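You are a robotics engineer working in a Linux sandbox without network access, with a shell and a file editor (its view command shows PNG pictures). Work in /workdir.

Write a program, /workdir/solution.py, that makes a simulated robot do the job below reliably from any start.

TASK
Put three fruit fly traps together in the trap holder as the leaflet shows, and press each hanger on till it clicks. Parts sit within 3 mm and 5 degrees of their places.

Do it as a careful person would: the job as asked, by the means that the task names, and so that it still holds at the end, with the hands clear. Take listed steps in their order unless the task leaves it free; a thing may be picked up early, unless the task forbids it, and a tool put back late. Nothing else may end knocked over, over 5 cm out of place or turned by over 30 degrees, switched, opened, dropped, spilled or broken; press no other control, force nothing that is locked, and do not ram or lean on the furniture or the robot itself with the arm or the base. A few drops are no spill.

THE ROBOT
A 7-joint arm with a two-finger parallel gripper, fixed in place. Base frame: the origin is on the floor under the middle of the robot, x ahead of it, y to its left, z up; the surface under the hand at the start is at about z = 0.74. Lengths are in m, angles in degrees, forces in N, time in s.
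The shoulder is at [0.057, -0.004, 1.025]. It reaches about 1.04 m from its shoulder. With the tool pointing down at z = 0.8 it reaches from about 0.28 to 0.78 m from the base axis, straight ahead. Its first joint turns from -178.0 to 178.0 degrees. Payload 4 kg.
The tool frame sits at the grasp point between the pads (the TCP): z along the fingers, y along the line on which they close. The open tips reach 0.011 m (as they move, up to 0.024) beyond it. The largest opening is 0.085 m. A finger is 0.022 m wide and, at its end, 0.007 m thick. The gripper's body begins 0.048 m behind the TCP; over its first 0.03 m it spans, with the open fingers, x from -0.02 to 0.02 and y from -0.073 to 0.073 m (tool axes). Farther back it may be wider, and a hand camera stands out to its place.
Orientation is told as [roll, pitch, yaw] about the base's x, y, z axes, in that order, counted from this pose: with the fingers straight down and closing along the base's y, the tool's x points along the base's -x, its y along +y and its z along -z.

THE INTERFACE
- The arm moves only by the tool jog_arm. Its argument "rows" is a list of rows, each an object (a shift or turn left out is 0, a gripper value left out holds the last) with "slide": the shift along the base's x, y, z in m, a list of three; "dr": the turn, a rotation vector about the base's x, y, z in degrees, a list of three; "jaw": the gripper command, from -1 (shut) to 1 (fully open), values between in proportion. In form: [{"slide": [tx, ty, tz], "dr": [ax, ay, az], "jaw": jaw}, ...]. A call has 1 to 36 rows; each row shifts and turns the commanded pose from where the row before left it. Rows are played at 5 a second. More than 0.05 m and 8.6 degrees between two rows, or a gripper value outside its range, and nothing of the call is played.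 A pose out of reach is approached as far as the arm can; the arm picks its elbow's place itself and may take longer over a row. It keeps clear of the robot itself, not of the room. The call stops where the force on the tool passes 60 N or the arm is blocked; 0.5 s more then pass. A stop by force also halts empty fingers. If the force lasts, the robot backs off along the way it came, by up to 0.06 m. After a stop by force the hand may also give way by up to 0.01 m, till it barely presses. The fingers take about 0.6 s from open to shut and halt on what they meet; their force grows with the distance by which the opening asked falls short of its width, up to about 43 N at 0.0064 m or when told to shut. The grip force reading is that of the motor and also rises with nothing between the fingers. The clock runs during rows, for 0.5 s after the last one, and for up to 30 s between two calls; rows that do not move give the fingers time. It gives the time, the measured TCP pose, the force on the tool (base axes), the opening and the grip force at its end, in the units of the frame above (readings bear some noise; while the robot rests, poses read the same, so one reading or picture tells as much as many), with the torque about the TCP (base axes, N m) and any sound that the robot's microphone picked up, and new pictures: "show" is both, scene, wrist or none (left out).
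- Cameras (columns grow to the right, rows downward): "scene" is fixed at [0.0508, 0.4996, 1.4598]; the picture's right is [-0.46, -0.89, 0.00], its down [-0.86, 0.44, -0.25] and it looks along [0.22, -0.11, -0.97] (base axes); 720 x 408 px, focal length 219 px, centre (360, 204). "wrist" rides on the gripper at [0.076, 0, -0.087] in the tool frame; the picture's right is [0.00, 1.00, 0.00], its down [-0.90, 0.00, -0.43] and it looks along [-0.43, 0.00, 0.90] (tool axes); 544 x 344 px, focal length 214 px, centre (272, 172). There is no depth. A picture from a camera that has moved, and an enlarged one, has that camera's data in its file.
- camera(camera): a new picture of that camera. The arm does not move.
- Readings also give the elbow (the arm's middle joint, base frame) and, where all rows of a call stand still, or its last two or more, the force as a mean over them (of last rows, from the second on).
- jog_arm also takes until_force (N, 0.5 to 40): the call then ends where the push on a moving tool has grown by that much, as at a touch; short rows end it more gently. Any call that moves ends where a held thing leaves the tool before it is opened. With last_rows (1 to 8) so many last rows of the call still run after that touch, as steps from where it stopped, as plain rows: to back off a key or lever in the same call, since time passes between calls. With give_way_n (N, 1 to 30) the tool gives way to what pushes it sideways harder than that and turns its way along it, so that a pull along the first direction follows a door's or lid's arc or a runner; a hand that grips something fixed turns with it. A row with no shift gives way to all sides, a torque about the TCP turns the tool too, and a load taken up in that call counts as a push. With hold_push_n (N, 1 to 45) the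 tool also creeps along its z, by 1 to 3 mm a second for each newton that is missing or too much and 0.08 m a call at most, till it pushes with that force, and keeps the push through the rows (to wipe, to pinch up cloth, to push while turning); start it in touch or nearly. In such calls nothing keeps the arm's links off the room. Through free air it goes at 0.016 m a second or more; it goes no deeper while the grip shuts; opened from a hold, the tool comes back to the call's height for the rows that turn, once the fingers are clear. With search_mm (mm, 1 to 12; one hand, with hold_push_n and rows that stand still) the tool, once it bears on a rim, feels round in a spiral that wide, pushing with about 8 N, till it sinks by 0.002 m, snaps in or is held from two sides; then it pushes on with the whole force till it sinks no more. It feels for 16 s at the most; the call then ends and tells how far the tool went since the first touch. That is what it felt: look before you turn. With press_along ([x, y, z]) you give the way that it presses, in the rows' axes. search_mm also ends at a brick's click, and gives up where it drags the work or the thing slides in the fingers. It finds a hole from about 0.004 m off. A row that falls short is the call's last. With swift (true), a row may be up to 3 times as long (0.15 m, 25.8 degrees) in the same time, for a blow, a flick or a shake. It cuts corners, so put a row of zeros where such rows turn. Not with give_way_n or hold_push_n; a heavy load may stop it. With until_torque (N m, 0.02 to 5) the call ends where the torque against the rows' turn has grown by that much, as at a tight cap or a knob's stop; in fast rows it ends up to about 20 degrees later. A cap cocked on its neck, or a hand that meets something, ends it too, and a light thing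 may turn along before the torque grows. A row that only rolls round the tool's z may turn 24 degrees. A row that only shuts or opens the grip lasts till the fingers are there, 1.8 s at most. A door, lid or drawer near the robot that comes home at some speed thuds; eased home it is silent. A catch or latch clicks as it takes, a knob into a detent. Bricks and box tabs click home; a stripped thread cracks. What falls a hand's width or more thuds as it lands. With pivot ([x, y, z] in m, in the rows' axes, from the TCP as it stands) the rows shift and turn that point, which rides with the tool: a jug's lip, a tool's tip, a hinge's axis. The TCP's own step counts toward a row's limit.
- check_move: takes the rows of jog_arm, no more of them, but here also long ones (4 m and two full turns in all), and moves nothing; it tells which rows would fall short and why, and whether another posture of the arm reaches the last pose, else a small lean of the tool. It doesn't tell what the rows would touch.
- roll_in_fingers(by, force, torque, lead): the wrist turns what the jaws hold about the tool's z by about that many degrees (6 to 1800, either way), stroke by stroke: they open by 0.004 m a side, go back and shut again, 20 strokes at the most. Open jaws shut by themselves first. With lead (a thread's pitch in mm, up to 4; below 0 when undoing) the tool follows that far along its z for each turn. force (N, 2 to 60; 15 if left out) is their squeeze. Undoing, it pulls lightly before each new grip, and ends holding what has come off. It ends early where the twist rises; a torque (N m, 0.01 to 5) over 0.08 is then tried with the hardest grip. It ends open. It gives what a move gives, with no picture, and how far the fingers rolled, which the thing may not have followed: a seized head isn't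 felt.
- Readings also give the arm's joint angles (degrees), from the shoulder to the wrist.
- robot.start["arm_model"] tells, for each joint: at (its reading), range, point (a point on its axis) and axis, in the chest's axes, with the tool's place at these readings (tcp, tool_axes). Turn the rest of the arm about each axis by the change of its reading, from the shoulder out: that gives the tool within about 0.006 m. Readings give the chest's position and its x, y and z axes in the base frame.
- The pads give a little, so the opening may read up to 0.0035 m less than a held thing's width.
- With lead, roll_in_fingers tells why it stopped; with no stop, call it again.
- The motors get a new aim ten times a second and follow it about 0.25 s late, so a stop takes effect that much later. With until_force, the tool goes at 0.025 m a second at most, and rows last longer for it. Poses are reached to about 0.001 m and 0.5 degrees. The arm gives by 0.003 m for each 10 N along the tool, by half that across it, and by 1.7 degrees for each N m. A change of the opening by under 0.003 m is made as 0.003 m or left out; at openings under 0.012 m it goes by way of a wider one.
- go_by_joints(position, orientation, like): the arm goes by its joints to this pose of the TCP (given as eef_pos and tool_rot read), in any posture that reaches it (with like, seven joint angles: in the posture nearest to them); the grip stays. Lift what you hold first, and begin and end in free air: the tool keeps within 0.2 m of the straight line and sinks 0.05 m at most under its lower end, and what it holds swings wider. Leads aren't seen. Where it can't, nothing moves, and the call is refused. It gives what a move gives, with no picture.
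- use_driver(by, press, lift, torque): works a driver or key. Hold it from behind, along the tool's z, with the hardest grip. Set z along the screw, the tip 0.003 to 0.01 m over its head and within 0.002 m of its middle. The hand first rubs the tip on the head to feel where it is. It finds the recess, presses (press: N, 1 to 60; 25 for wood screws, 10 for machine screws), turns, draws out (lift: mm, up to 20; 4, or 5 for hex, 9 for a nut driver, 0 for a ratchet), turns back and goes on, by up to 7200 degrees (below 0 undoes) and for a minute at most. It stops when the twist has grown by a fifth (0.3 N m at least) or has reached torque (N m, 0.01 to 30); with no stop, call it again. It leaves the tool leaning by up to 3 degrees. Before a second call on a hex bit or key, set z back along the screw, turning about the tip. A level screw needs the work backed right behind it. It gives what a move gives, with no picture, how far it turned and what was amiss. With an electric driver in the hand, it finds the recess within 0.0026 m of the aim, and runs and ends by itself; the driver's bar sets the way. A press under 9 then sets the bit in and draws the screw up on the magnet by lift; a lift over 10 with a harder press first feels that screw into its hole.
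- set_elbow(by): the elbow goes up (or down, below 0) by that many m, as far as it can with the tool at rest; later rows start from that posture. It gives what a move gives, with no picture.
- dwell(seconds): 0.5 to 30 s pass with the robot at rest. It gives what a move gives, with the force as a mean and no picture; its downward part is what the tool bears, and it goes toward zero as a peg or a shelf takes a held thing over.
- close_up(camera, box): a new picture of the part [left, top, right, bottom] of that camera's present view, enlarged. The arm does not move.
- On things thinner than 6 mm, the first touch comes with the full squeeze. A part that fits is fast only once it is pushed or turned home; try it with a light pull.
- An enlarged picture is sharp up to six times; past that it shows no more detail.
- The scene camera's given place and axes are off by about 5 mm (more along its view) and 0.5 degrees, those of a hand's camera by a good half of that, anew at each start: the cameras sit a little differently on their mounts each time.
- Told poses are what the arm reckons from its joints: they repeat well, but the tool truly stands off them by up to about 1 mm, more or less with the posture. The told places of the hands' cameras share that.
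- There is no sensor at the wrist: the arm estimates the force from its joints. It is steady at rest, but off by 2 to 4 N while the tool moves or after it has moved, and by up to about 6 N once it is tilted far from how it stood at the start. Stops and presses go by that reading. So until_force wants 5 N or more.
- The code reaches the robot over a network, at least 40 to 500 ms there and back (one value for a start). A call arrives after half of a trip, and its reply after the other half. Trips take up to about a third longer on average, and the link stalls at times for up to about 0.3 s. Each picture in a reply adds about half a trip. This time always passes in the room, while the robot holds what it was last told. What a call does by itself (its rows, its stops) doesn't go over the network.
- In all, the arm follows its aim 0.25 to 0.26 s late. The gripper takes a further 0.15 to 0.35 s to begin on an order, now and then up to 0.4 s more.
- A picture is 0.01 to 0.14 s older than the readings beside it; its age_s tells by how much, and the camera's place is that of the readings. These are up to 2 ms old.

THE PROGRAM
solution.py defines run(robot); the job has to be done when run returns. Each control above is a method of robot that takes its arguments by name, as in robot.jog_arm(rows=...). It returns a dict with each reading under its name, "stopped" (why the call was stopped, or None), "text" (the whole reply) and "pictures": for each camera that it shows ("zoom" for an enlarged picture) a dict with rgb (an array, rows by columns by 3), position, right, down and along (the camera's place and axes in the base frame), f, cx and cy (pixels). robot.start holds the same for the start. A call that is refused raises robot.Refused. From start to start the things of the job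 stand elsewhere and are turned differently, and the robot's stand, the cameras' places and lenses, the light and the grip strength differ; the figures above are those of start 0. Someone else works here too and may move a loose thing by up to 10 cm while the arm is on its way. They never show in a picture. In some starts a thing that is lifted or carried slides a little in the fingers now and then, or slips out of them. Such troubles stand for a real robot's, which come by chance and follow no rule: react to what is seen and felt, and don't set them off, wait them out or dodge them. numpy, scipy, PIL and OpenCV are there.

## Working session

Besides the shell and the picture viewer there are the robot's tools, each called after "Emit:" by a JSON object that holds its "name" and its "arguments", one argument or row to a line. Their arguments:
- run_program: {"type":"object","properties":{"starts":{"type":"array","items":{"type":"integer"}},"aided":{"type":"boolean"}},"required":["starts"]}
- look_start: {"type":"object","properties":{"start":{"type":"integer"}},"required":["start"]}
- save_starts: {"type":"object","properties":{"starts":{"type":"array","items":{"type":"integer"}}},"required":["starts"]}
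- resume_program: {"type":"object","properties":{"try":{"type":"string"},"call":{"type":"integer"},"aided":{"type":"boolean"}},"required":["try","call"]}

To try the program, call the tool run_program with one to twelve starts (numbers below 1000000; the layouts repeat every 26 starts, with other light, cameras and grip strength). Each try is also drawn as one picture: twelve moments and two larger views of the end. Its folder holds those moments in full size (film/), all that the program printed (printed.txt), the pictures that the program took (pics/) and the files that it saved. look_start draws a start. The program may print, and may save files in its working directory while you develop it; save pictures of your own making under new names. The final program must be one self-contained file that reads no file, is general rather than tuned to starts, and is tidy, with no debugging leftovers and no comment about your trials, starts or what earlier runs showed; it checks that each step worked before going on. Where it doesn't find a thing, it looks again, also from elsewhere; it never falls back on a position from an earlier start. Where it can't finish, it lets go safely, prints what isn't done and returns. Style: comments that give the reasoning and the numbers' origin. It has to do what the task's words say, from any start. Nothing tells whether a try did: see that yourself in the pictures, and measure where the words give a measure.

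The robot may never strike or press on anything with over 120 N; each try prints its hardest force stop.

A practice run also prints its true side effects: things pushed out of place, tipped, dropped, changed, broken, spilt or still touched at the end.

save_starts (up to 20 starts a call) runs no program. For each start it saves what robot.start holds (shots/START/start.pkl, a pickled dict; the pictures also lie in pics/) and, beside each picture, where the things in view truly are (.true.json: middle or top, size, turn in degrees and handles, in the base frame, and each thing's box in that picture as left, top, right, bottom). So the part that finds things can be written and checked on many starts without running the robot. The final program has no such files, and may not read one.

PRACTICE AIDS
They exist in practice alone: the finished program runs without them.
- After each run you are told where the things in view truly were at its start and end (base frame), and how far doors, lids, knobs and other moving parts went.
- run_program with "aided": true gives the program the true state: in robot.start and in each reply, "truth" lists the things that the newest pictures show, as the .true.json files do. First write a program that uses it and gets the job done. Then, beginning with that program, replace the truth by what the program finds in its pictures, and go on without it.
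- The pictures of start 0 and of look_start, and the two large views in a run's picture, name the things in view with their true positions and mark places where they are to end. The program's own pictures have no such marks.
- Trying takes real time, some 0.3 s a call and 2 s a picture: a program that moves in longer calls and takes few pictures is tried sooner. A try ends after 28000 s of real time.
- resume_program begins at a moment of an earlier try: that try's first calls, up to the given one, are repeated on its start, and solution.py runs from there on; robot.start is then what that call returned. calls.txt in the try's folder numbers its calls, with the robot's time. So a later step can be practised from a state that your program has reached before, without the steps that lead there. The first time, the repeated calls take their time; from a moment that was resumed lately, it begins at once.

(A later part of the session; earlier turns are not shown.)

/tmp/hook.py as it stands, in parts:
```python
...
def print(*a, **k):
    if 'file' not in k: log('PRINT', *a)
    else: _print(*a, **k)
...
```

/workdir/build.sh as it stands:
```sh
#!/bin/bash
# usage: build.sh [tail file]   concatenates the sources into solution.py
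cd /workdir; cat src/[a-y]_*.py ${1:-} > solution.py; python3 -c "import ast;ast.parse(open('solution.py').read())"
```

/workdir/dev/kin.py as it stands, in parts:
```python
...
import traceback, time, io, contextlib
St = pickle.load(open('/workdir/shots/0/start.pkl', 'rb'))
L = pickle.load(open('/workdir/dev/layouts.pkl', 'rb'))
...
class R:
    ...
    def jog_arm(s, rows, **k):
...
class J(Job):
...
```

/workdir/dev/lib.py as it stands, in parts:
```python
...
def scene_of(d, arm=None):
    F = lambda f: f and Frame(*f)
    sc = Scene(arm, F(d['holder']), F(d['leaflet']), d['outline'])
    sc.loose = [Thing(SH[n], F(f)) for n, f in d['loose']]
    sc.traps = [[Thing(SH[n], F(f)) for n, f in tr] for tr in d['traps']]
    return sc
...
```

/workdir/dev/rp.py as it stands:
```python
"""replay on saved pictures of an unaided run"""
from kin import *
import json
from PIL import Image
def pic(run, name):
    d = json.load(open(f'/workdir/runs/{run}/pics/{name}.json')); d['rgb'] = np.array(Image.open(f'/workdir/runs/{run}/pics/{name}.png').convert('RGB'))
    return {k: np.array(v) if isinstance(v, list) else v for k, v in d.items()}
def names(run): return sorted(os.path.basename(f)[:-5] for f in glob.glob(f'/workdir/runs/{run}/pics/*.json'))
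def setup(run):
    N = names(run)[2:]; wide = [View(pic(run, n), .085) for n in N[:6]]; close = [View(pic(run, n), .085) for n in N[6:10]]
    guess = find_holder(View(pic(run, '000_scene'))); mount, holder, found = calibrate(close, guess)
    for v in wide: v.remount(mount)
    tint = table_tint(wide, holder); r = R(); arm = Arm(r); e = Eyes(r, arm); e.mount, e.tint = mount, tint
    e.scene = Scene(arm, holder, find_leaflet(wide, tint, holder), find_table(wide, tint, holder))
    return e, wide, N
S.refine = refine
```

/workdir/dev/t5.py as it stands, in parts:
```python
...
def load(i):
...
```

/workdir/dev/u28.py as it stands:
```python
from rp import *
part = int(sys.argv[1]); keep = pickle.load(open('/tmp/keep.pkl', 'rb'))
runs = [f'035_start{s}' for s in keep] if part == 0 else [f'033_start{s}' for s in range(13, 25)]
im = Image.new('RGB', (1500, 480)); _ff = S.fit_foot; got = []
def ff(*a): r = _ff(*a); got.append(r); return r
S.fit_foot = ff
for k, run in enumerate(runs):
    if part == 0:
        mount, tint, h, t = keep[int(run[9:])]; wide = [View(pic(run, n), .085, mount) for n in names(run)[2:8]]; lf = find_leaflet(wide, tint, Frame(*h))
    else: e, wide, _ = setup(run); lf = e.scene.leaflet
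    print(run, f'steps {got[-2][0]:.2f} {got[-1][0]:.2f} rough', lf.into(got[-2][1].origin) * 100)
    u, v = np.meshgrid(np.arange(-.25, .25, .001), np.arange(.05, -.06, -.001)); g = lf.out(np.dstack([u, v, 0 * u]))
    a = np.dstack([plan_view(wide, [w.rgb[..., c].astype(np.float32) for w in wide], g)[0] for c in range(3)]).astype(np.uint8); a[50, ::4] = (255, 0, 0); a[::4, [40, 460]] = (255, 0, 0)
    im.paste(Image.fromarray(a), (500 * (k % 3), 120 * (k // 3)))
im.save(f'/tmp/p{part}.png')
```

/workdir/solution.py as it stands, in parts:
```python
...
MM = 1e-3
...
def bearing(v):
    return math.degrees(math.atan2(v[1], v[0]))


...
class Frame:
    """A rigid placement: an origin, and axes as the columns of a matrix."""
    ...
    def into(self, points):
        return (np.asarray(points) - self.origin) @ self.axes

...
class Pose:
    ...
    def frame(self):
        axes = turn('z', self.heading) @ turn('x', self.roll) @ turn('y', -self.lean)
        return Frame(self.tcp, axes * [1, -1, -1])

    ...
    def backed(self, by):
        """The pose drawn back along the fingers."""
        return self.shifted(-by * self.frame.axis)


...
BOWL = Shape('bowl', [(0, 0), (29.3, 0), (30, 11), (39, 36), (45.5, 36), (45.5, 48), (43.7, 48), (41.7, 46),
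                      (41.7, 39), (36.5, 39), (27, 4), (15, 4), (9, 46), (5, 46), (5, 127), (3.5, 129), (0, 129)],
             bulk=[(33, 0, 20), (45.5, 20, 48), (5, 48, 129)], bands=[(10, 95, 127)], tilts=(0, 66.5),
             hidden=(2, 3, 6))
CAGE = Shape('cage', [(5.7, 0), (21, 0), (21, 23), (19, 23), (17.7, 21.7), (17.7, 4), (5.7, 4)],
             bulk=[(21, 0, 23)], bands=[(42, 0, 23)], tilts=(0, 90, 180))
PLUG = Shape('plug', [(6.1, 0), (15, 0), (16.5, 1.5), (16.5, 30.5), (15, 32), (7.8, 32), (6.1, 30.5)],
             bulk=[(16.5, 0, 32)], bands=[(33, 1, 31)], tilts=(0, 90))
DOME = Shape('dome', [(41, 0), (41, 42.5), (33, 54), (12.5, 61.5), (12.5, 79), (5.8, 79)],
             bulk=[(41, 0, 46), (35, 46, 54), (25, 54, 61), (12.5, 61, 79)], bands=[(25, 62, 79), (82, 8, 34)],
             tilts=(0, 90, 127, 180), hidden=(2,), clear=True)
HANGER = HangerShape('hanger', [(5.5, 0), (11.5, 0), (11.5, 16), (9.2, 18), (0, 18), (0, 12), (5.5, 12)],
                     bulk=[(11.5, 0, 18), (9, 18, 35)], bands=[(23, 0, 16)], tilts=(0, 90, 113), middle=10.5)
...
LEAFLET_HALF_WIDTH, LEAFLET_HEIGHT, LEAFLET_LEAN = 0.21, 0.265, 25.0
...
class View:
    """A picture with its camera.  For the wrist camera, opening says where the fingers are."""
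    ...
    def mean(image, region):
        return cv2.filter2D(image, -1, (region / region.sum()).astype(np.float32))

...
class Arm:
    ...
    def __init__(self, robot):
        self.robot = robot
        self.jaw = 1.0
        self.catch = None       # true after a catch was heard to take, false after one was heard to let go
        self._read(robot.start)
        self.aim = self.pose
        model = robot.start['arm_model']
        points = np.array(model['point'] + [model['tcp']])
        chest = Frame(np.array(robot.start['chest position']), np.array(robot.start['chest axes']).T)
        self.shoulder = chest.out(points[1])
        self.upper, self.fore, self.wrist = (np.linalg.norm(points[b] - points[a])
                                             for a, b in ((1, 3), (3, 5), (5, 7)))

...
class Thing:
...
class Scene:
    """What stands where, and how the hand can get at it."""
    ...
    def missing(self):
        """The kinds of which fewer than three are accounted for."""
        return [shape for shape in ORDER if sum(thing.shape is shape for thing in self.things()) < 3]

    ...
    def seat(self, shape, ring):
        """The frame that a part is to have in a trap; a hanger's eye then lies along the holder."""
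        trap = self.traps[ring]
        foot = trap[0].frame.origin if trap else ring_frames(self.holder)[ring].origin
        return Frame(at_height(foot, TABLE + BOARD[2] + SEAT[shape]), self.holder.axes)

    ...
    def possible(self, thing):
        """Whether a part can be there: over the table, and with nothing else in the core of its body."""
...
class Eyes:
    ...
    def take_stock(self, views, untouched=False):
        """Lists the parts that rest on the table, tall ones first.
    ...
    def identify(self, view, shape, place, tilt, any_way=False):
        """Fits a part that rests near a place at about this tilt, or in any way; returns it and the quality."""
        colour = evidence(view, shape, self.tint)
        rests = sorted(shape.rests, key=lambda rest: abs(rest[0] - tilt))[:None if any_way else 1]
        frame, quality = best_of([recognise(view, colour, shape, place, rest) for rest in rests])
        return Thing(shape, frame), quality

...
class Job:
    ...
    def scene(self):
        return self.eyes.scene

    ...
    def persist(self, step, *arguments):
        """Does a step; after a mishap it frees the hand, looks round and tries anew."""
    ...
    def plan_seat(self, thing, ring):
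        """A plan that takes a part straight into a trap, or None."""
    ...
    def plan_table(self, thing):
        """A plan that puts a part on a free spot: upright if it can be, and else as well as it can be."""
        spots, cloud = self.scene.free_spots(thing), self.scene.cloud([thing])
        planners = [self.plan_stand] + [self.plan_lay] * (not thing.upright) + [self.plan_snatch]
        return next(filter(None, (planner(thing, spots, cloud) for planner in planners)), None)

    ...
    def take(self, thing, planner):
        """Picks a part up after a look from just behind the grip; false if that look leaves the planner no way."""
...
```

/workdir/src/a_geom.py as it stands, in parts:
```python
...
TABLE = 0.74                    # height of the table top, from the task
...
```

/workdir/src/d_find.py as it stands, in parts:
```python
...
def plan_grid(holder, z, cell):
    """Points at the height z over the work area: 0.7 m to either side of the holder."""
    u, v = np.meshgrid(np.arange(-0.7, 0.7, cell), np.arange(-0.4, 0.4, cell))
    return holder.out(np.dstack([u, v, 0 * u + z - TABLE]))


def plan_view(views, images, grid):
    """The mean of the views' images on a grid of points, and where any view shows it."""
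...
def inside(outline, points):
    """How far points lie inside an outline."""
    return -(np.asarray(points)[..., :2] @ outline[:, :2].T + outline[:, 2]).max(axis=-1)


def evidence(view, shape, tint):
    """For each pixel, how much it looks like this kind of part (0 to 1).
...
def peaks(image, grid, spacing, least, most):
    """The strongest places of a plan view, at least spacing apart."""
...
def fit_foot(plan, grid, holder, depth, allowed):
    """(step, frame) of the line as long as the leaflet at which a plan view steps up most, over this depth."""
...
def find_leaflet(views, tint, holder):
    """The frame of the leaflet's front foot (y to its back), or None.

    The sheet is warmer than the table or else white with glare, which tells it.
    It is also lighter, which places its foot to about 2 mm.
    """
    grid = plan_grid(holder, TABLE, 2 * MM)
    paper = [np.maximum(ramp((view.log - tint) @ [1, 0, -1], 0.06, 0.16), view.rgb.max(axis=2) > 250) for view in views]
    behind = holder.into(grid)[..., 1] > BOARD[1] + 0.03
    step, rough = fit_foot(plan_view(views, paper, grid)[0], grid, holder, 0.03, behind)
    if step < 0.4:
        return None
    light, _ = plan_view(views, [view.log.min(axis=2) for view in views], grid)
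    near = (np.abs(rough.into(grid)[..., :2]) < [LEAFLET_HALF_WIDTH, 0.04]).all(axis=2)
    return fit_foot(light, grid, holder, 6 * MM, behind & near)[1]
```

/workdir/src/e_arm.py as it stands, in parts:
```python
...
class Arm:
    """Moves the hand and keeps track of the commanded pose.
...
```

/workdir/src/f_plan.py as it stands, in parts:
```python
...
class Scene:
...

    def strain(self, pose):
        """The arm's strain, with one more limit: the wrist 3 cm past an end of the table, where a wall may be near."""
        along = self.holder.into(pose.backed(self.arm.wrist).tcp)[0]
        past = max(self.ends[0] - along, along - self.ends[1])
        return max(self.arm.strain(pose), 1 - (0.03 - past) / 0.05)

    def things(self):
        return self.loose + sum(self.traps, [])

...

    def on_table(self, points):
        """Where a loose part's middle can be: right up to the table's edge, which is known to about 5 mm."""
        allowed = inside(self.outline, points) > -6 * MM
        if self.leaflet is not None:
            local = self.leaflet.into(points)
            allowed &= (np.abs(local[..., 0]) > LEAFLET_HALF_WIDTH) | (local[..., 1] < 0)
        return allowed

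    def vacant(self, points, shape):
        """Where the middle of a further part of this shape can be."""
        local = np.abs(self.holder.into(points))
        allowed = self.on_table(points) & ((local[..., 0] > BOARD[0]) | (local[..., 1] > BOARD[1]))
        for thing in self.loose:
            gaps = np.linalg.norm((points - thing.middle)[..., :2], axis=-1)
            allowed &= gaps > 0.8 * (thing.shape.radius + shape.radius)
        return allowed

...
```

View /workdir/m1.png

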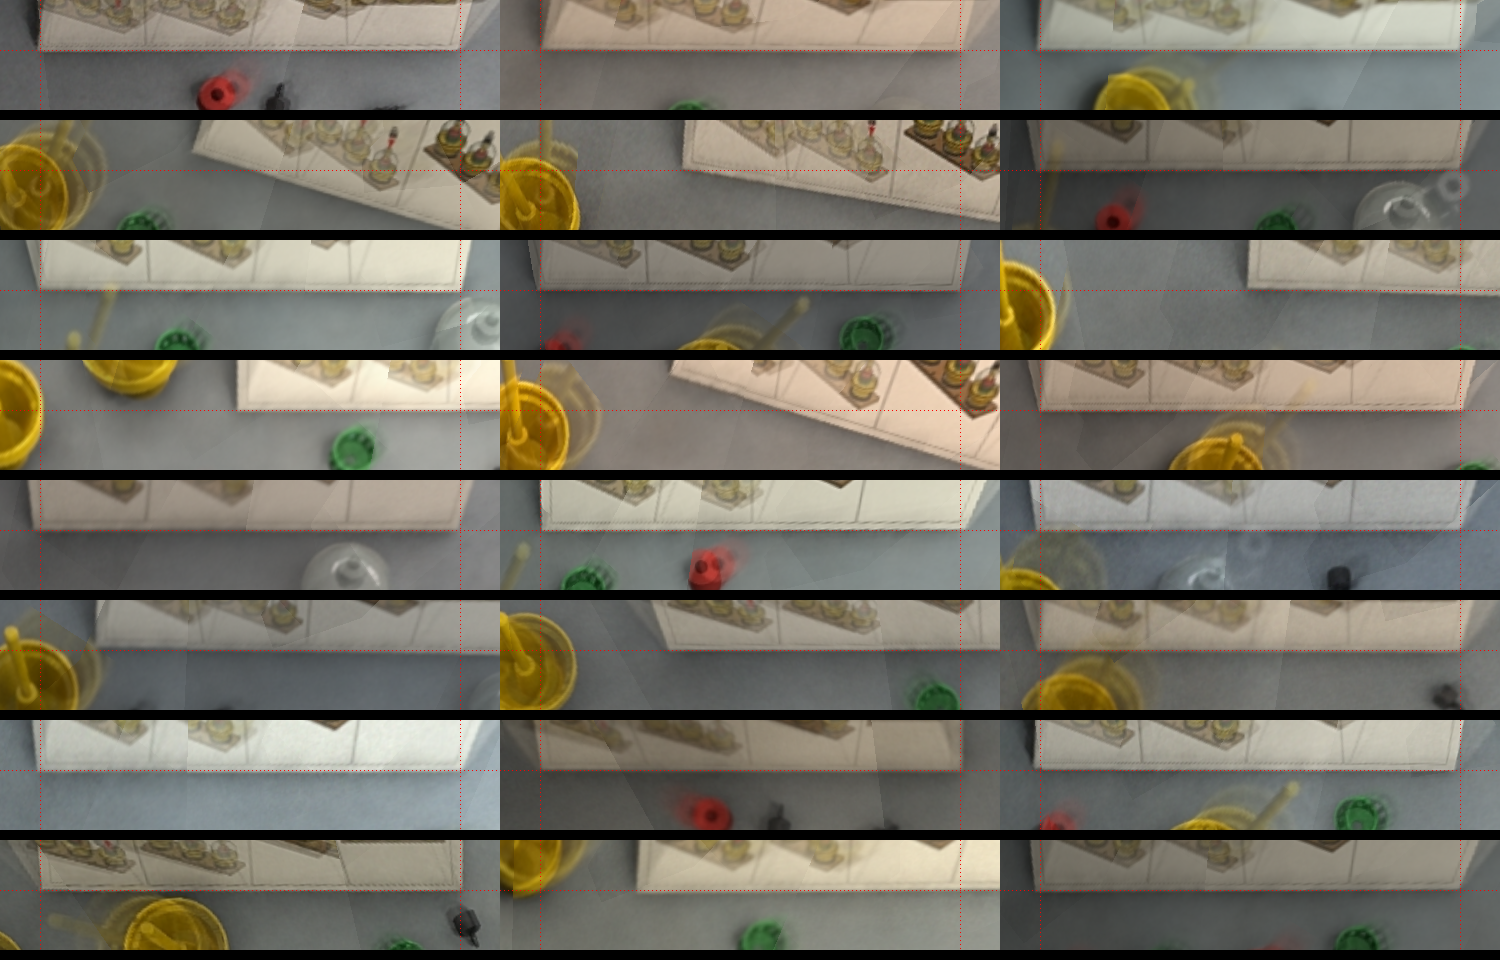

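```bash
cd /workdir && export OMP_NUM_THREADS=1 && python - <<'E'
p='src/d_find.py'; s=open(p).read()
i=s.index('    light, _ = plan_view(views, [view.log.min')
s=s[:i]+'''    light, _ = plan_view(views, [view.log.max(axis=2) for view in views], grid)
    return fit_foot(light, grid, holder, 6 * MM, np.linalg.norm(grid - rough.origin, axis=2) < 0.012)[1]
'''
open(p,'w').write(s)
E
./build.sh; awk 'length>120' solution.py; cp solution.py /tmp/kin/; cp old/v7/solution.py solution.py; cd dev; sed -i "s/lf.into(got\[-2\]\[1\].origin) \* 100)/lf.into(got[-2][1].origin) * 100, round(bearing(lf.axes[:, 0]) - bearing(got[-2][1].axes[:, 0]), 1))/" u28.py
cat > u29.py <<'E'
from rp import *
import time
# start 25: is the hanger listed?  start 208: is the plug possible, and is there a plan for it?
e, wide, N = setup('035_start25'); sc = e.scene; asked = []
def inspect(shape, place, swing=None):
    asked.append((shape.name, (sc.holder.into(place)[:2] * 100).round(1).tolist())); return View(pic('035_start25', '090_zoom'), .085, e.mount)
e.inspect = inspect; e.take_stock(wide, untouched=True)
print('missing', [s.name for s in sc.missing()], 'close looks', asked)
for t in sc.loose:
    if t.shape is HANGER:
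        print(t.middle * 1e3, round(t.frame.tilt), round(bearing(t.frame.axis)))
        j = J(e.robot); j.arm = e.arm; j.eyes = e; P = j.plan_table(t); print('  ', P and (round(P.cost, 2), P.hold.pitch, P.hold.twist, round(P.take.lean), round(P.target.frame.tilt)))
e, wide, N = setup('035_start208'); sc = e.scene; p = np.array([.409, .76, .756])
for s in (BOWL, CAGE): [sc.traps[g].append(Thing(s, sc.seat(s, g))) for g in range(3)]
for g in (0, 1): sc.traps[g].append(Thing(PLUG, sc.seat(PLUG, g)))
sc.loose.append(Thing(DOME, Frame(np.array([.581, .483, .74]), np.eye(3))))
t, q = e.identify(View(pic('035_start208', '251_zoom'), .085, e.mount), PLUG, p, 0, any_way=True); print(t.middle * 1e3, q, sc.leaflet.into(t.middle) * 100, sc.possible(t)); sc.loose.append(t)
j = J(e.robot); j.arm = e.arm; j.eyes = e
for P in (j.plan_seat(t, 2), j.plan_table(t)): print('  ', P and (round(P.cost, 2), P.hold.pitch, P.hold.twist, round(P.take.lean), round(P.target.frame.tilt)))
E
(SOL=/tmp/kin python u28.py 0 > /tmp/a.txt; SOL=/tmp/kin python u29.py >> /tmp/a.txt 2>&1) & SOL=/tmp/kin python u28.py 1; wait; cat /tmp/a.txt; python -c "
from PIL import Image
im=Image.new('RGB',(1500,960)); im.paste(Image.open('/tmp/p0.png'),(0,0)); im.paste(Image.open('/tmp/p1.png'),(0,480)); im.save('/workdir/m1.png')"
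```

```text
033_start13 steps 0.69 0.31 rough [-0.4  -0.01  0.  ] 0.0
033_start14 steps 0.62 0.35 rough [0.41 0.18 0.  ] 0.0
033_start15 steps 0.64 0.27 rough [-0.42  0.16  0.  ] 0.0
033_start16 steps 0.69 0.22 rough [0.2  0.02 0.  ] 0.5
033_start17 steps 0.73 0.35 rough [0. 0. 0.] 0.0
033_start18 steps 0.62 0.32 rough [-0.39  0.21  0.  ] 1.5
033_start19 steps 0.62 0.32 rough [0. 0. 0.] 0.0
033_start20 steps 0.65 0.35 rough [-0.21  0.19  0.  ] 0.0
033_start21 steps 0.68 0.35 rough [-0.61  0.16  0.  ] 0.0
033_start22 steps 0.70 0.42 rough [-0.2  0.2  0. ] 0.0
033_start23 steps 0.62 0.35 rough [-0.17  0.22  0.  ] 0.5
033_start24 steps 0.69 0.33 rough [-0.22  0.18  0.  ] 0.0
035_start228 steps 0.67 0.34 rough [-0.01  0.2   0.  ] 0.0
035_start212 steps 0.61 0.34 rough [-0.18  0.22  0.  ] 0.5
035_start214 steps 0.66 0.30 rough [0.01 0.4  0.  ] 1.5
035_start215 steps 0.64 0.31 rough [-0.42  0.16  0.  ] 0.0
035_start216 steps 0.65 0.31 rough [-0.04  0.2   0.  ] 0.0
035_start208 steps 0.68 0.38 rough [-0.01  0.2   0.  ] 0.0
035_start25 steps 0.66 0.39 rough [0. 0. 0.] 0.0
035_start229 steps 0.74 0.34 rough [-0.21  0.19  0.  ] 0.0
035_start209 steps 0.62 0.32 rough [0.19 0.21 0.  ] 0.0
035_start210 steps 0.75 0.32 rough [1.02 0.34 0.  ] 0.0
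035_start211 steps 0.63 0.32 rough [0.2  0.01 0.  ] -0.5
035_start213 steps 0.63 0.38 rough [-0.01  0.2   0.  ] -0.5
missing ['dome', 'hanger'] close looks [('dome', [25.7, -19.3]), ('dome', [-25.0, 16.4]), ('dome', [-14.8, 16.4]), ('dome', [-6.7, 16.7]), ('dome', [-35.5, 39.8]), ('hanger', [37.1, 15.2]), ('hanger', [61.1, 26.9]), ('hanger', [61.4, 10.4]), ('hanger', [61.7, -22.0]), ('hanger', [61.7, 12.5])]
[431.3  224.4  751.48] 90 -28
   (np.float64(1.82), -40, 0.0, 50, 0)
[205.53 293.96 751.49] 90 131
   (np.float64(1.77), 50, 0.0, -40, 0)
[408.93 759.84 755.88] 0.8786094403156883 [-18.14  -2.1    1.59] True
   (np.float64(1.71), 30, 0.0, 30, 0)
   (np.float64(1.42), 30, 0.0, 30, 0)
```

View /workdir/m1.png

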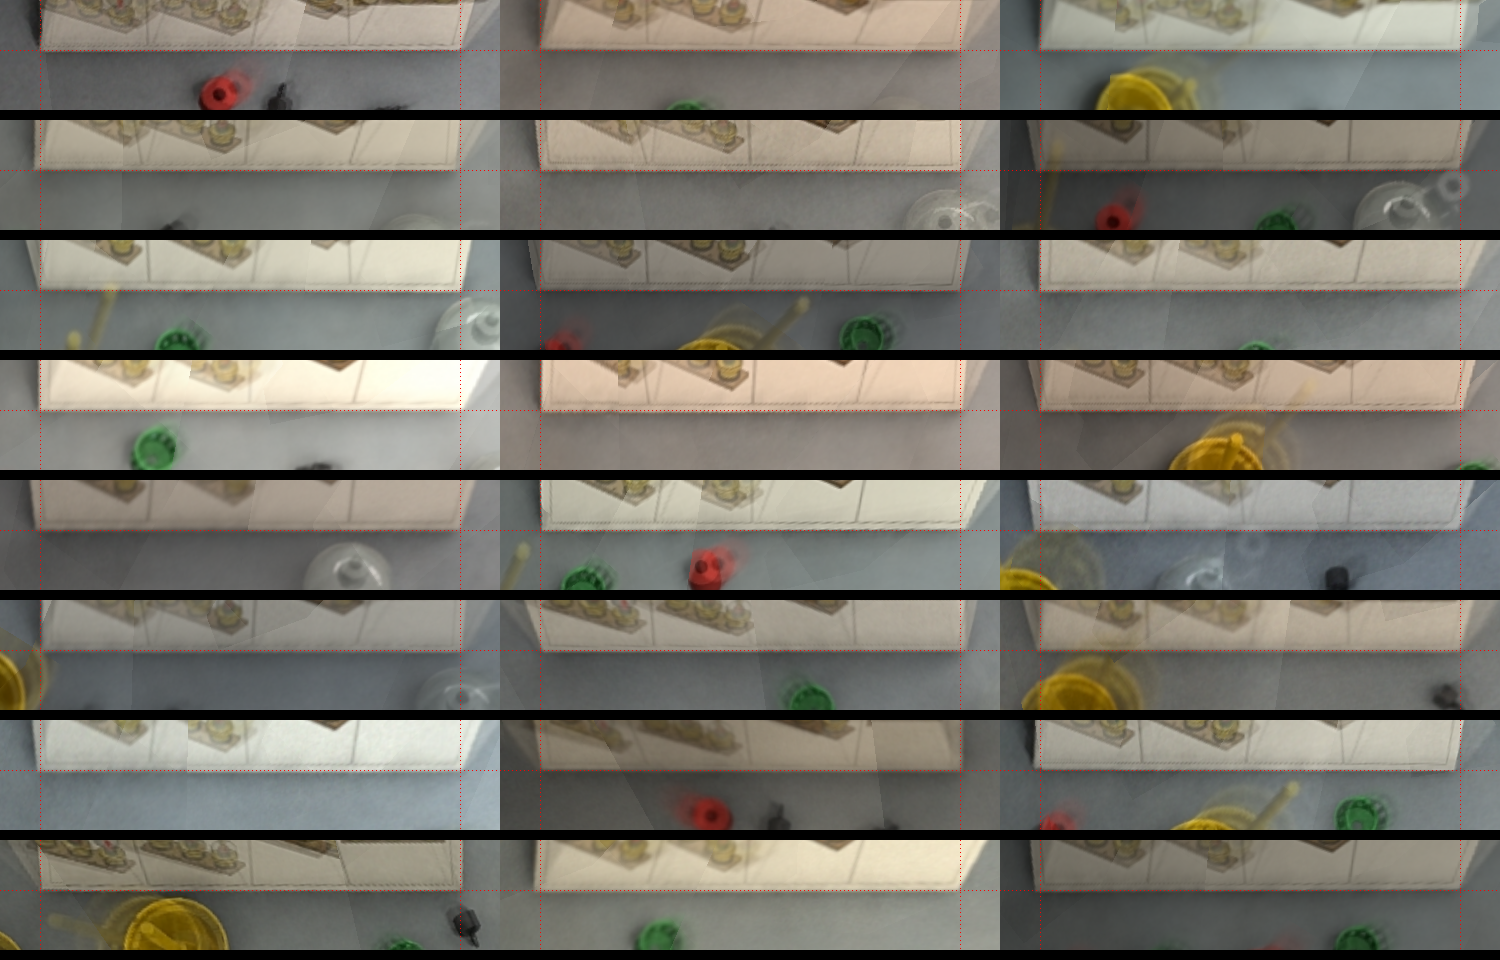

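```bash
cd /workdir/dev && export OMP_NUM_THREADS=1 && cat > u30.py <<'E'
from rp import *
part = int(sys.argv[1]); keep = pickle.load(open('/tmp/keep.pkl', 'rb'))
runs = [f'035_start{s}' for s in keep] if part == 0 else [f'033_start{s}' for s in range(13, 25)]
out = {}
for run in runs:
    e, wide, _ = setup(run); sc = e.scene; F = lambda f: (f.origin, f.axes)
    grid = plan_grid(sc.holder, TABLE + HANGER.height / 2, .003)
    out[run] = dict(mount=e.mount, tint=e.tint, holder=F(sc.holder), leaflet=F(sc.leaflet), outline=sc.outline, loose=[], traps=[[], [], []], plan=plan_view(wide, [evidence(v, HANGER, e.tint) for v in wide], grid)[0])
pickle.dump(out, open(f'/tmp/set{part}.pkl', 'wb'))
E
SOL=/tmp/kin python u30.py 0 & SOL=/tmp/kin python u30.py 1; wait
cat > u31.py <<'E'
from rp import *
A = {**pickle.load(open('/tmp/set0.pkl', 'rb')), **pickle.load(open('/tmp/set1.pkl', 'rb'))}
arm = Arm(R()); im = Image.new('L', (1410, 1080))
for k, (run, d) in enumerate(A.items()):
    sc = scene_of(d, arm); grid = plan_grid(sc.holder, TABLE + HANGER.height / 2, .003); size = HANGER.radius / .003; ins = inside(sc.outline, grid); ok = sc.vacant(grid, HANGER)
    if k < 12: im.paste(Image.fromarray((d['plan'] * 200 + 55 * ok).astype(np.uint8)[::-1]), (470 * (k % 3), 270 * (k // 3)))
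    dog = lambda a: cv2.GaussianBlur(a, (0, 0), .6 * size) - cv2.GaussianBlur(a, (0, 0), 1.5 * size)
    for name, patch in (('old', dog(d['plan'] * (ok & (ins > .015)))), ('new', dog(d['plan'] * ok))):
        pk = peaks(patch, grid, 1.7 * HANGER.radius, .08, 10); val = lambda p: patch.ravel()[np.linalg.norm(grid - p, axis=2).argmin()]
        print(run, name, ' '.join(f"{val(p) * 100:.0f}{'R' if inside(sc.outline, p) < .025 else ''}" for p in pk))
im.save('../m1.png')
E
SOL=/tmp/kin python u31.py
```

```text
035_start228 old 54 53 48 41 41 41 40 40 38 37
035_start228 new 54 53 48 45R 43R 43R 41 41 41 40R
035_start212 old 49 47 44 43 41 39 38 35 33 31
035_start212 new 55R 49 48R 47 44 44R 43 41 39 38
035_start214 old 50 47 47 42 40 39 39 36 35 34
035_start214 new 50 50R 50R 47 47 44R 44R 43R 42 41R
035_start215 old 49 48 45 44 38 37 34 34R 32 31
035_start215 new 53R 49 48R 48 47R 47R 44 44 38 37
035_start216 old 48 43 41 28 28 24 23 21 21 20
035_start216 new 51R 48R 48 48R 47R 43 42R 41 36R 35R
035_start208 old 54 49 48 44R 32 28R 28R 27 26R 26
035_start208 new 54 49 48 48R 45R 45R 44R 41R 40R 37R
035_start25 old 55 50 42 41 39 38 36 34 34 33
035_start25 new 55 54R 50 45R 45R 44R 43R 43R 42 41
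035_start229 old 52 52 50 39 38 35 35 32 31 31
035_start229 new 52 52 50 48R 46R 42R 39 39R 38 35
035_start209 old 49 49 48 43 38 37 35 34 32 30
035_start209 new 49 49 48 44R 43 39R 38 37R 37R 37
035_start210 old 55 51 51 41 39 39 35 34 29 26
035_start210 new 55 55R 51 51 46R 41 41R 41R 39 38
035_start211 old 52 52 45 44 40 37 36 32 31 30
035_start211 new 54R 52 52 45 44 42R 40 37 36 32
035_start213 old 52 50 49 42 40 37 36 35 34 34
035_start213 new 52 50 49 49R 48R 47R 44R 42 40 37
033_start13 old 53 52 46 41 39 39 37 33 30 29
033_start13 new 53 52 46 45R 41 39 39 37R 36 33
033_start14 old 48 47 47 42 41 41 40 39 39 36
033_start14 new 54R 48 47 47R 47 43R 42R 42 41 41
033_start15 old 54 51 46 41 38 35 34 33 29 28
033_start15 new 54 51 49R 46 42R 41 40R 38R 38 36R
033_start16 old 52 47 46 38 33 33R 32 31 30 30
033_start16 new 52R 52 49R 47 47R 46R 46 44R 42R 38
033_start17 old 45 44 42 42 38 33 31 28 26 18
033_start17 new 45R 45 44 42 42 38R 38 33 31 28
033_start18 old 50 50 49 42 38 36 35 34 30 30
033_start18 new 50 50 49R 49 48R 45R 44R 42 40R 39R
033_start19 old 49 49 47 38 38 38 33 31 30 28
033_start19 new 50R 49 49 47R 47 43R 38 38 38 35R
033_start20 old 54 51 47 39 33 32 21 20 19 19
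033_start20 new 54 51 47 46R 40R 39 33 32 22R 22R
033_start21 old 53 52 50 42 39 38 37 37 36 33
033_start21 new 53 52 50 44R 41R 41R 40R 39 38R 38R
033_start22 old 53 48 47 32 30 29 26 25 23 23
033_start22 new 53 48 47 46R 39R 38R 34R 32 31R 30
033_start23 old 53 51 46 41 39 38 38 36 36 33
033_start23 new 53 51 50R 46 41 41R 41R 41R 39 39R
033_start24 old 49 48 48 36 34 34 33 32R 32 31
033_start24 new 49 48 48 44R 40R 37R 37R 36R 36R 36
```

View /workdir/m1.png

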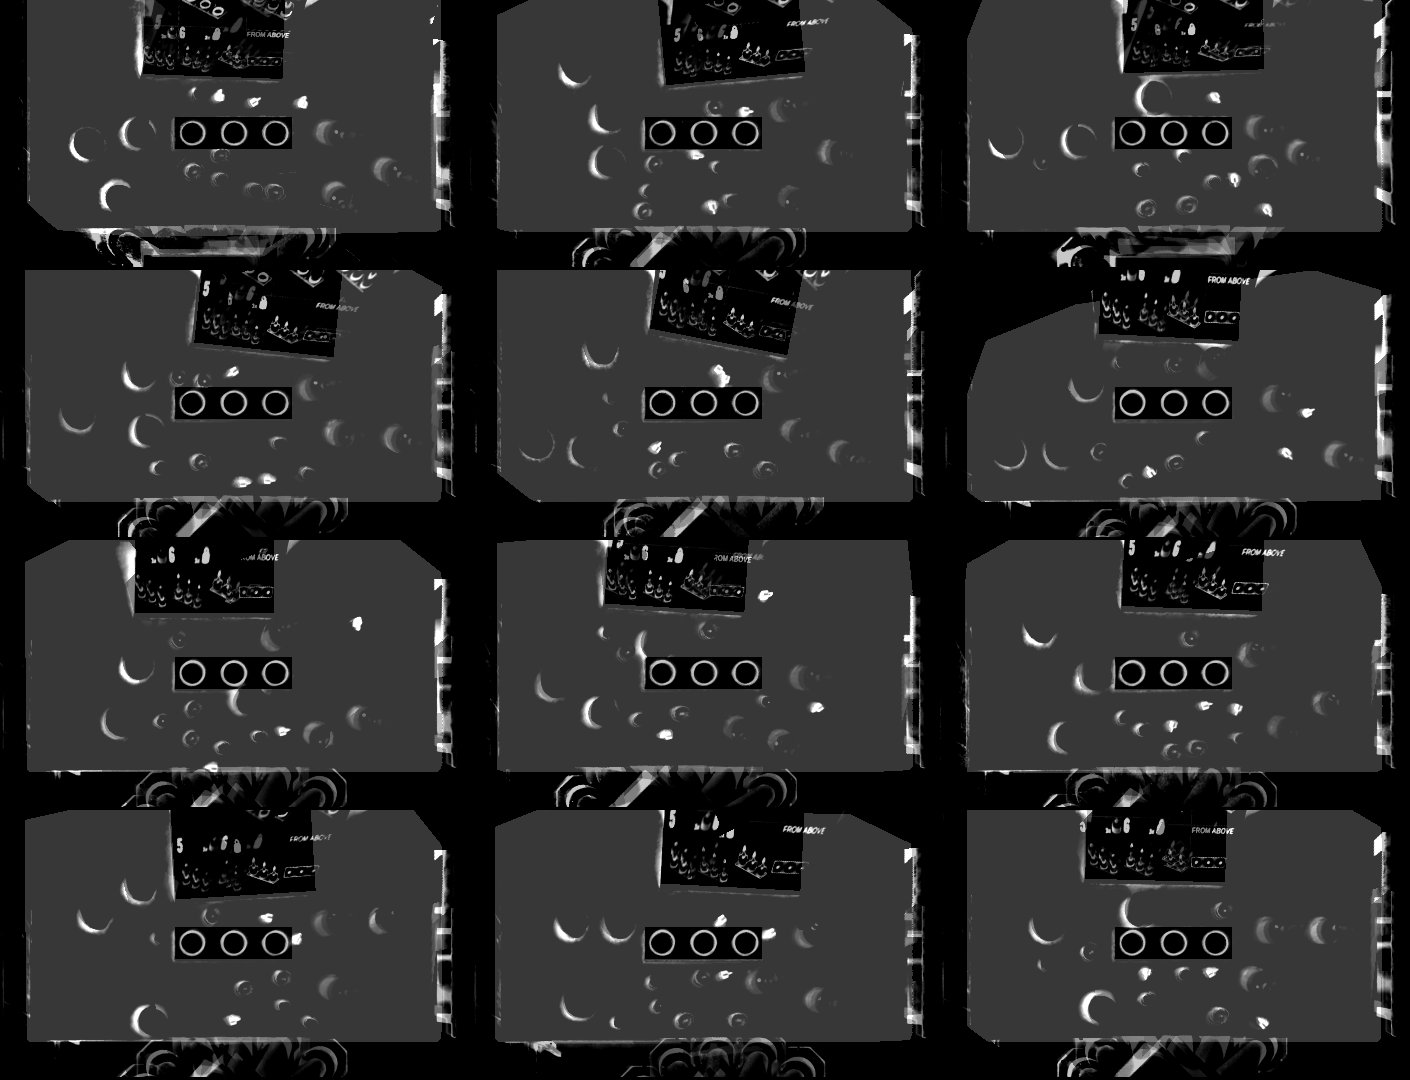

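```bash
cd /workdir && export OMP_NUM_THREADS=1 && python - <<'E'
p='src/f_plan.py'; s=open(p).read()
i=s.index('    def on_table(self'); j=s.index('    def vacant(self')
s=s[:i]+'''    def on_table(self, points):
        """Where a loose part's middle is looked for: right up to the table's front edge, which is known to 5 mm.

        Strips of 2 cm at the table's ends and the leaflet's sides are left out, as they are as dark as a hanger.
        """
        along = self.holder.into(points)[..., 0]
        allowed = (inside(self.outline, points) > -6 * MM) & (abs(along - self.ends.mean()) < np.ptp(self.ends) / 2 - 0.02)
        if self.leaflet is not None:
            local = self.leaflet.into(points)
            allowed &= (np.abs(local[..., 0]) > LEAFLET_HALF_WIDTH + 0.02) | (local[..., 1] < 0)
        return allowed

'''+s[j:]
s=s.replace('''        along = self.holder.into(points)[..., 0]
        allowed = (inside(self.outline, points) > -6 * MM) & (abs(along - self.ends.mean()) < np.ptp(self.ends) / 2 - 0.02)
''','''        allowed = (inside(self.outline, points) > -6 * MM) & (self.past_ends(points) < -0.02)
''')
i=s.index('    def strain(self'); j=s.index('    def things(self')
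s=s[:i]+'''    def past_ends(self, points):
        """How far points lie beyond the nearer end of the table."""
        along = self.holder.into(points)[..., 0]
        return np.maximum(self.ends[0] - along, along - self.ends[1])

    def strain(self, pose):
        """The arm's strain, with one more limit: the wrist 3 cm past an end of the table, where a wall may be near."""
        return max(self.arm.strain(pose), 1 - (0.03 - self.past_ends(pose.backed(self.arm.wrist).tcp)) / 0.05)

'''+s[j:]
open(p,'w').write(s)
E
./build.sh; awk 'length>120' solution.py; cp solution.py /tmp/kin/; cd dev; SOL=/tmp/kin python u31.py | grep new; cd ..; cat build.sh; sed -n 232,246p runs/035_start208/calls.txt
cat > dev/t_leaf.py <<'E'


def run(robot):
    job = Job(robot)
    job.persist(job.eyes.explore)
    print([len(t) for t in job.scene.traps], [(t.shape.name, (t.middle * 1e3).round().tolist()) for t in job.scene.loose])
    job.persist(job.build, PLUG, 2)
    print([len(t) for t in job.scene.traps])
E
cat /tmp/kin/solution.py dev/t_leaf.py > solution.py
```

```text
035_start228 new 54 53 48 43R 43R 41 41 40R 40 40R
035_start212 new 49 47 44 43 41 39 38 35 33 31
035_start214 new 50 47 47 42 40 39 36 35 34 33
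035_start215 new 49 48 44 44 38 37 35R 34 32 31
035_start216 new 48 48R 43 41 30R 28 28 24 23 23R
035_start208 new 54 49 48 32 30R 28R 27R 27 26 22
035_start25 new 55 50 45R 42 41 36 34 33 26 24
035_start229 new 52 52 50 39 38 35 35 32 31 29
035_start209 new 49 49 48 43 37 35 34 32 30 29
035_start210 new 55 51 51 41 39 38 35 34 29 26R
035_start211 new 52 52 45 44 37 36 32 31 30 30
035_start213 new 52 50 49 42 40 37 36 35 34 33
033_start13 new 53 52 46 41 39 39 36 33 30 29
033_start14 new 48 47 47 41 41 40 39 39 37R 36
033_start15 new 54 51 46 41 38 36R 35 34 33 29
033_start16 new 52 47 46 38 34R 33 32 31 30 30
033_start17 new 45 44 42 42 33 31 29 26 25R 20R
033_start18 new 50 50 49 42 38 36 34 30 30 28
033_start19 new 49 49 47 38 38 38 33 31 30 29R
033_start20 new 54 51 47 39 33 32 22R 21 20 19
033_start21 new 53 52 50 37 35R 34R 33 33 32 31
033_start22 new 53 48 47 46R 32 31R 30 29 28R 26
033_start23 new 53 51 46 41 39 39R 38 38 36 36
033_start24 new 49 48 48 39R 36 34 34 33 32 31
#!/bin/bash
# usage: build.sh [tail file]   concatenates the sources into solution.py
cd /workdir; cat src/[a-y]_*.py ${1:-} > solution.py; python3 -c "import ast;ast.parse(open('solution.py').read())"
232 449.1 s close_up
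233 449.4 s check_move
234 451.8 s jog_arm
235 452.0 s close_up
236 452.3 s check_move
237 456.4 s jog_arm
238 456.6 s close_up
239 468.4 s check_move
240 474.6 s jog_arm
241 474.8 s close_up
242 475.2 s check_move
243 479.5 s jog_arm
244 479.6 s close_up
245 479.9 s check_move
246 482.4 s jog_arm
```

Emit:
{"name": "resume_program", "arguments": {
  "try": "035_start208",
  "call": 235,
  "aided": false
}}

```text
start 208: the program crashed; ended at 452 s after 0 calls; force stops 0; side effects: none; picture: runs/036_start208/film.png
truly, at the start (base frame, m): trap bowl middle [0.271, 0.705, 0.804], turned 143.0 degrees; lure cage middle [0.509, 0.57, 0.751], turned 173.0 degrees; lure plug middle [0.156, 0.415, 0.756], turned -20.0 degrees; trap dome middle [0.581, 0.483, 0.779], turned 172.0 degrees; trap bowl middle [-0.035, 0.727, 0.804], turned 52.0 degrees; lure cage middle [0.294, 0.352, 0.751], turned 175.0 degrees; lure plug middle [0.399, 0.692, 0.756], turned -20.0 degrees; trap dome middle [0.657, 0.021, 0.779], turned 99.0 degrees; trap bowl middle [0.073, 0.618, 0.804], turned -150.0 degrees; lure cage middle [0.159, 0.539, 0.751], turned 103.0 degrees; lure plug middle [0.411, 0.343, 0.756], turned -92.0 degrees; trap dome middle [0.646, 0.272, 0.779], turned -178.0 degrees; trap hanger middle [0.55, 0.134, 0.751], turned -97.0 degrees; trap hanger middle [0.223, 0.395, 0.751], turned 77.0 degrees; trap hanger middle [0.69, 0.181, 0.751], turned -16.0 degrees
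truly, at the end (base frame, m): trap bowl middle [0.417, 0.487, 0.816], turned 132.0 degrees; lure cage middle [0.504, 0.398, 0.809], turned 98.0 degrees; lure plug middle [0.329, 0.575, 0.818], turned -18.0 degrees; trap dome middle [0.581, 0.483, 0.779], turned 172.0 degrees; trap bowl middle [0.505, 0.398, 0.816], turned -8.0 degrees; lure cage middle [0.329, 0.575, 0.809], turned -170.0 degrees; lure plug middle [0.409, 0.76, 0.756], turned 94.0 degrees; trap dome middle [0.657, 0.021, 0.779], turned 99.0 degrees; trap bowl middle [0.328, 0.575, 0.816], turned -165.0 degrees; lure cage middle [0.417, 0.487, 0.809], turned 74.0 degrees; lure plug middle [0.417, 0.487, 0.818], turned -78.0 degrees; trap dome middle [0.646, 0.272, 0.779], turned -178.0 degrees; trap hanger middle [0.55, 0.134, 0.751], turned -97.0 degrees; trap hanger middle [0.223, 0.395, 0.751], turned 77.0 degrees; trap hanger middle [0.69, 0.181, 0.751], turned -16.0 degrees; leaflet middle [0.612, 0.705, 0.873], turned -48.0 degrees
Traceback (most recent call last):
  File "solution.py", line 2176, in run
    job = Job(robot)
  File "solution.py", line 1741, in __init__
    self.eyes = Eyes(robot, self.arm)
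                ~~~~^^^^^^^^^^^^^^^^^
  File "solution.py", line 1458, in __init__
    self.focal = robot.start['pictures']['wrist']['f']
                 ~~~~~~~~~~~~~~~~~~~~~~~^^^^^^^^^
KeyError: 'wrist'
```

```bash
cd /workdir && cat > dev/t_leaf.py <<'E'


def run(robot):
    robot.start.update(robot.jog_arm(rows=[{'jaw': 1}] * 3, show='both'))
    robot.start.setdefault('arm_model', ARM_MODEL)
    job = Job(robot)
    job.persist(job.eyes.explore)
    print([len(t) for t in job.scene.traps], [(t.shape.name, (t.middle * 1e3).round().tolist()) for t in job.scene.loose])
    job.persist(job.build, PLUG, 2)
    print([len(t) for t in job.scene.traps])
E
python - <<'E'
import pickle
m = pickle.load(open('/workdir/shots/0/start.pkl','rb'))['arm_model']
open('/workdir/dev/t_leaf.py','a').write('\nARM_MODEL = '+repr({k:(v.tolist() if hasattr(v,'tolist') else v) for k,v in m.items()})+'\n')
E
cat /tmp/kin/solution.py dev/t_leaf.py > solution.py; python -c "import ast;ast.parse(open('solution.py').read())"
```

```text
(no output)
```

Emit:
{"name": "resume_program", "arguments": {
  "try": "035_start208",
  "call": 235,
  "aided": false
}}

```text
start 208: the program crashed; ended at 481 s after 16 calls; force stops 0; side effects: none; picture: runs/037_start208/film.png
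truly, at the start (base frame, m): trap bowl middle [0.271, 0.705, 0.804], turned 143.0 degrees; lure cage middle [0.509, 0.57, 0.751], turned 173.0 degrees; lure plug middle [0.156, 0.415, 0.756], turned -20.0 degrees; trap dome middle [0.581, 0.483, 0.779], turned 172.0 degrees; trap bowl middle [-0.035, 0.727, 0.804], turned 52.0 degrees; lure cage middle [0.294, 0.352, 0.751], turned 175.0 degrees; lure plug middle [0.399, 0.692, 0.756], turned -20.0 degrees; trap dome middle [0.657, 0.021, 0.779], turned 99.0 degrees; trap bowl middle [0.073, 0.618, 0.804], turned -150.0 degrees; lure cage middle [0.159, 0.539, 0.751], turned 103.0 degrees; lure plug middle [0.411, 0.343, 0.756], turned -92.0 degrees; trap dome middle [0.646, 0.272, 0.779], turned -178.0 degrees; trap hanger middle [0.55, 0.134, 0.751], turned -97.0 degrees; trap hanger middle [0.223, 0.395, 0.751], turned 77.0 degrees; trap hanger middle [0.69, 0.181, 0.751], turned -16.0 degrees
truly, at the end (base frame, m): trap bowl middle [0.417, 0.487, 0.816], turned 132.0 degrees; lure cage middle [0.504, 0.398, 0.809], turned 98.0 degrees; lure plug middle [0.329, 0.575, 0.818], turned -18.0 degrees; trap dome middle [0.581, 0.483, 0.779], turned 172.0 degrees; trap bowl middle [0.505, 0.398, 0.816], turned -8.0 degrees; lure cage middle [0.329, 0.575, 0.809], turned -170.0 degrees; lure plug middle [0.409, 0.76, 0.756], turned 94.0 degrees; trap dome middle [0.657, 0.021, 0.779], turned 99.0 degrees; trap bowl middle [0.328, 0.575, 0.816], turned -165.0 degrees; lure cage middle [0.417, 0.487, 0.809], turned 74.0 degrees; lure plug middle [0.417, 0.487, 0.818], turned -78.0 degrees; trap dome middle [0.646, 0.272, 0.779], turned -178.0 degrees; trap hanger middle [0.55, 0.134, 0.751], turned -97.0 degrees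; trap hanger middle [0.223, 0.395, 0.751], turned 77.0 degrees; trap hanger middle [0.69, 0.181, 0.751], turned -16.0 degrees
Leaving a step undone, since the holder was not found.
Traceback (most recent call last):
  File "solution.py", line 2180, in run
    print([len(t) for t in job.scene.traps], [(t.shape.name, (t.middle * 1e3).round().tolist()) for t in job.scene.loose])
                           ^^^^^^^^^^^^^^^
AttributeError: 'NoneType' object has no attribute 'traps'
```

```bash
cd /workdir && python - <<'E'
import pickle
m = pickle.load(open('/workdir/shots/0/start.pkl','rb'))['arm_model']
d = pickle.load(open('/tmp/set0.pkl','rb'))['035_start208']
A = lambda a: f'np.array({a.tolist()})'
open('/workdir/dev/t_leaf.py','w').write(f'''

def run(robot):
    robot.start.update(robot.jog_arm(rows=[{{'jaw': 1}}] * 3, show='both'))
    robot.start.setdefault('arm_model', {repr({k:(v.tolist() if hasattr(v,'tolist') else v) for k,v in m.items()})})
    job = Job(robot); e = job.eyes; e.mount, e.tint = {A(d['mount'])}, {A(d['tint'])}
    sc = e.scene = Scene(job.arm, Frame({A(d['holder'][0])}, {A(d['holder'][1])}), Frame({A(d['leaflet'][0])}, {A(d['leaflet'][1])}), {A(d['outline'])})
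    for s in (BOWL, CAGE, PLUG):
        for g in range(2 if s is PLUG else 3): sc.traps[g].append(Thing(s, sc.seat(s, g)))
    job.upset = True
    job.persist(job.build, PLUG, 2)
    print([len(t) for t in sc.traps], [(t.shape.name, (t.middle * 1e3).round().tolist()) for t in sc.loose])
''')
E
cat /tmp/kin/solution.py dev/t_leaf.py > solution.py; python -c "import ast;ast.parse(open('solution.py').read())"
```

```text
(no output)
```

Emit:
{"name": "resume_program", "arguments": {
  "try": "035_start208",
  "call": 235,
  "aided": false
}}

```text
start 208: the program ran to its end; ended at 700 s after 97 calls; force stops 0; side effects: none; picture: runs/038_start208/film.png
truly, at the start (base frame, m): trap bowl middle [0.271, 0.705, 0.804], turned 143.0 degrees; lure cage middle [0.509, 0.57, 0.751], turned 173.0 degrees; lure plug middle [0.156, 0.415, 0.756], turned -20.0 degrees; trap dome middle [0.581, 0.483, 0.779], turned 172.0 degrees; trap bowl middle [-0.035, 0.727, 0.804], turned 52.0 degrees; lure cage middle [0.294, 0.352, 0.751], turned 175.0 degrees; lure plug middle [0.399, 0.692, 0.756], turned -20.0 degrees; trap dome middle [0.657, 0.021, 0.779], turned 99.0 degrees; trap bowl middle [0.073, 0.618, 0.804], turned -150.0 degrees; lure cage middle [0.159, 0.539, 0.751], turned 103.0 degrees; lure plug middle [0.411, 0.343, 0.756], turned -92.0 degrees; trap dome middle [0.646, 0.272, 0.779], turned -178.0 degrees; trap hanger middle [0.55, 0.134, 0.751], turned -97.0 degrees; trap hanger middle [0.223, 0.395, 0.751], turned 77.0 degrees; trap hanger middle [0.69, 0.181, 0.751], turned -16.0 degrees
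truly, at the end (base frame, m): trap bowl middle [0.417, 0.487, 0.816], turned 132.0 degrees; lure cage middle [0.504, 0.398, 0.809], turned 97.0 degrees; lure plug middle [0.329, 0.575, 0.818], turned -18.0 degrees; trap dome middle [0.581, 0.483, 0.779], turned 172.0 degrees; trap bowl middle [0.505, 0.398, 0.816], turned -8.0 degrees; lure cage middle [0.329, 0.575, 0.809], turned -170.0 degrees; lure plug middle [0.505, 0.398, 0.818], turned 0.0 degrees; trap dome middle [0.657, 0.021, 0.779], turned 99.0 degrees; trap bowl middle [0.328, 0.575, 0.816], turned -165.0 degrees; lure cage middle [0.417, 0.487, 0.809], turned 74.0 degrees; lure plug middle [0.417, 0.487, 0.818], turned -78.0 degrees; trap dome middle [0.646, 0.272, 0.779], turned -178.0 degrees; trap hanger middle [0.55, 0.134, 0.751], turned -97.0 degrees; trap hanger middle [0.223, 0.395, 0.751], turned 77.0 degrees; trap hanger middle [0.69, 0.181, 0.751], turned -16.0 degrees; leaflet middle [0.612, 0.705, 0.873], turned -48.0 degrees
[3, 3, 3] [('dome', [581.0, 482.0, 768.0]), ('dome', [646.0, 272.0, 769.0]), ('hanger', [551.0, 140.0, 751.0]), ('hanger', [684.0, 182.0, 751.0]), ('hanger', [222.0, 388.0, 751.0]), ('dome', [657.0, 20.0, 769.0])]
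```

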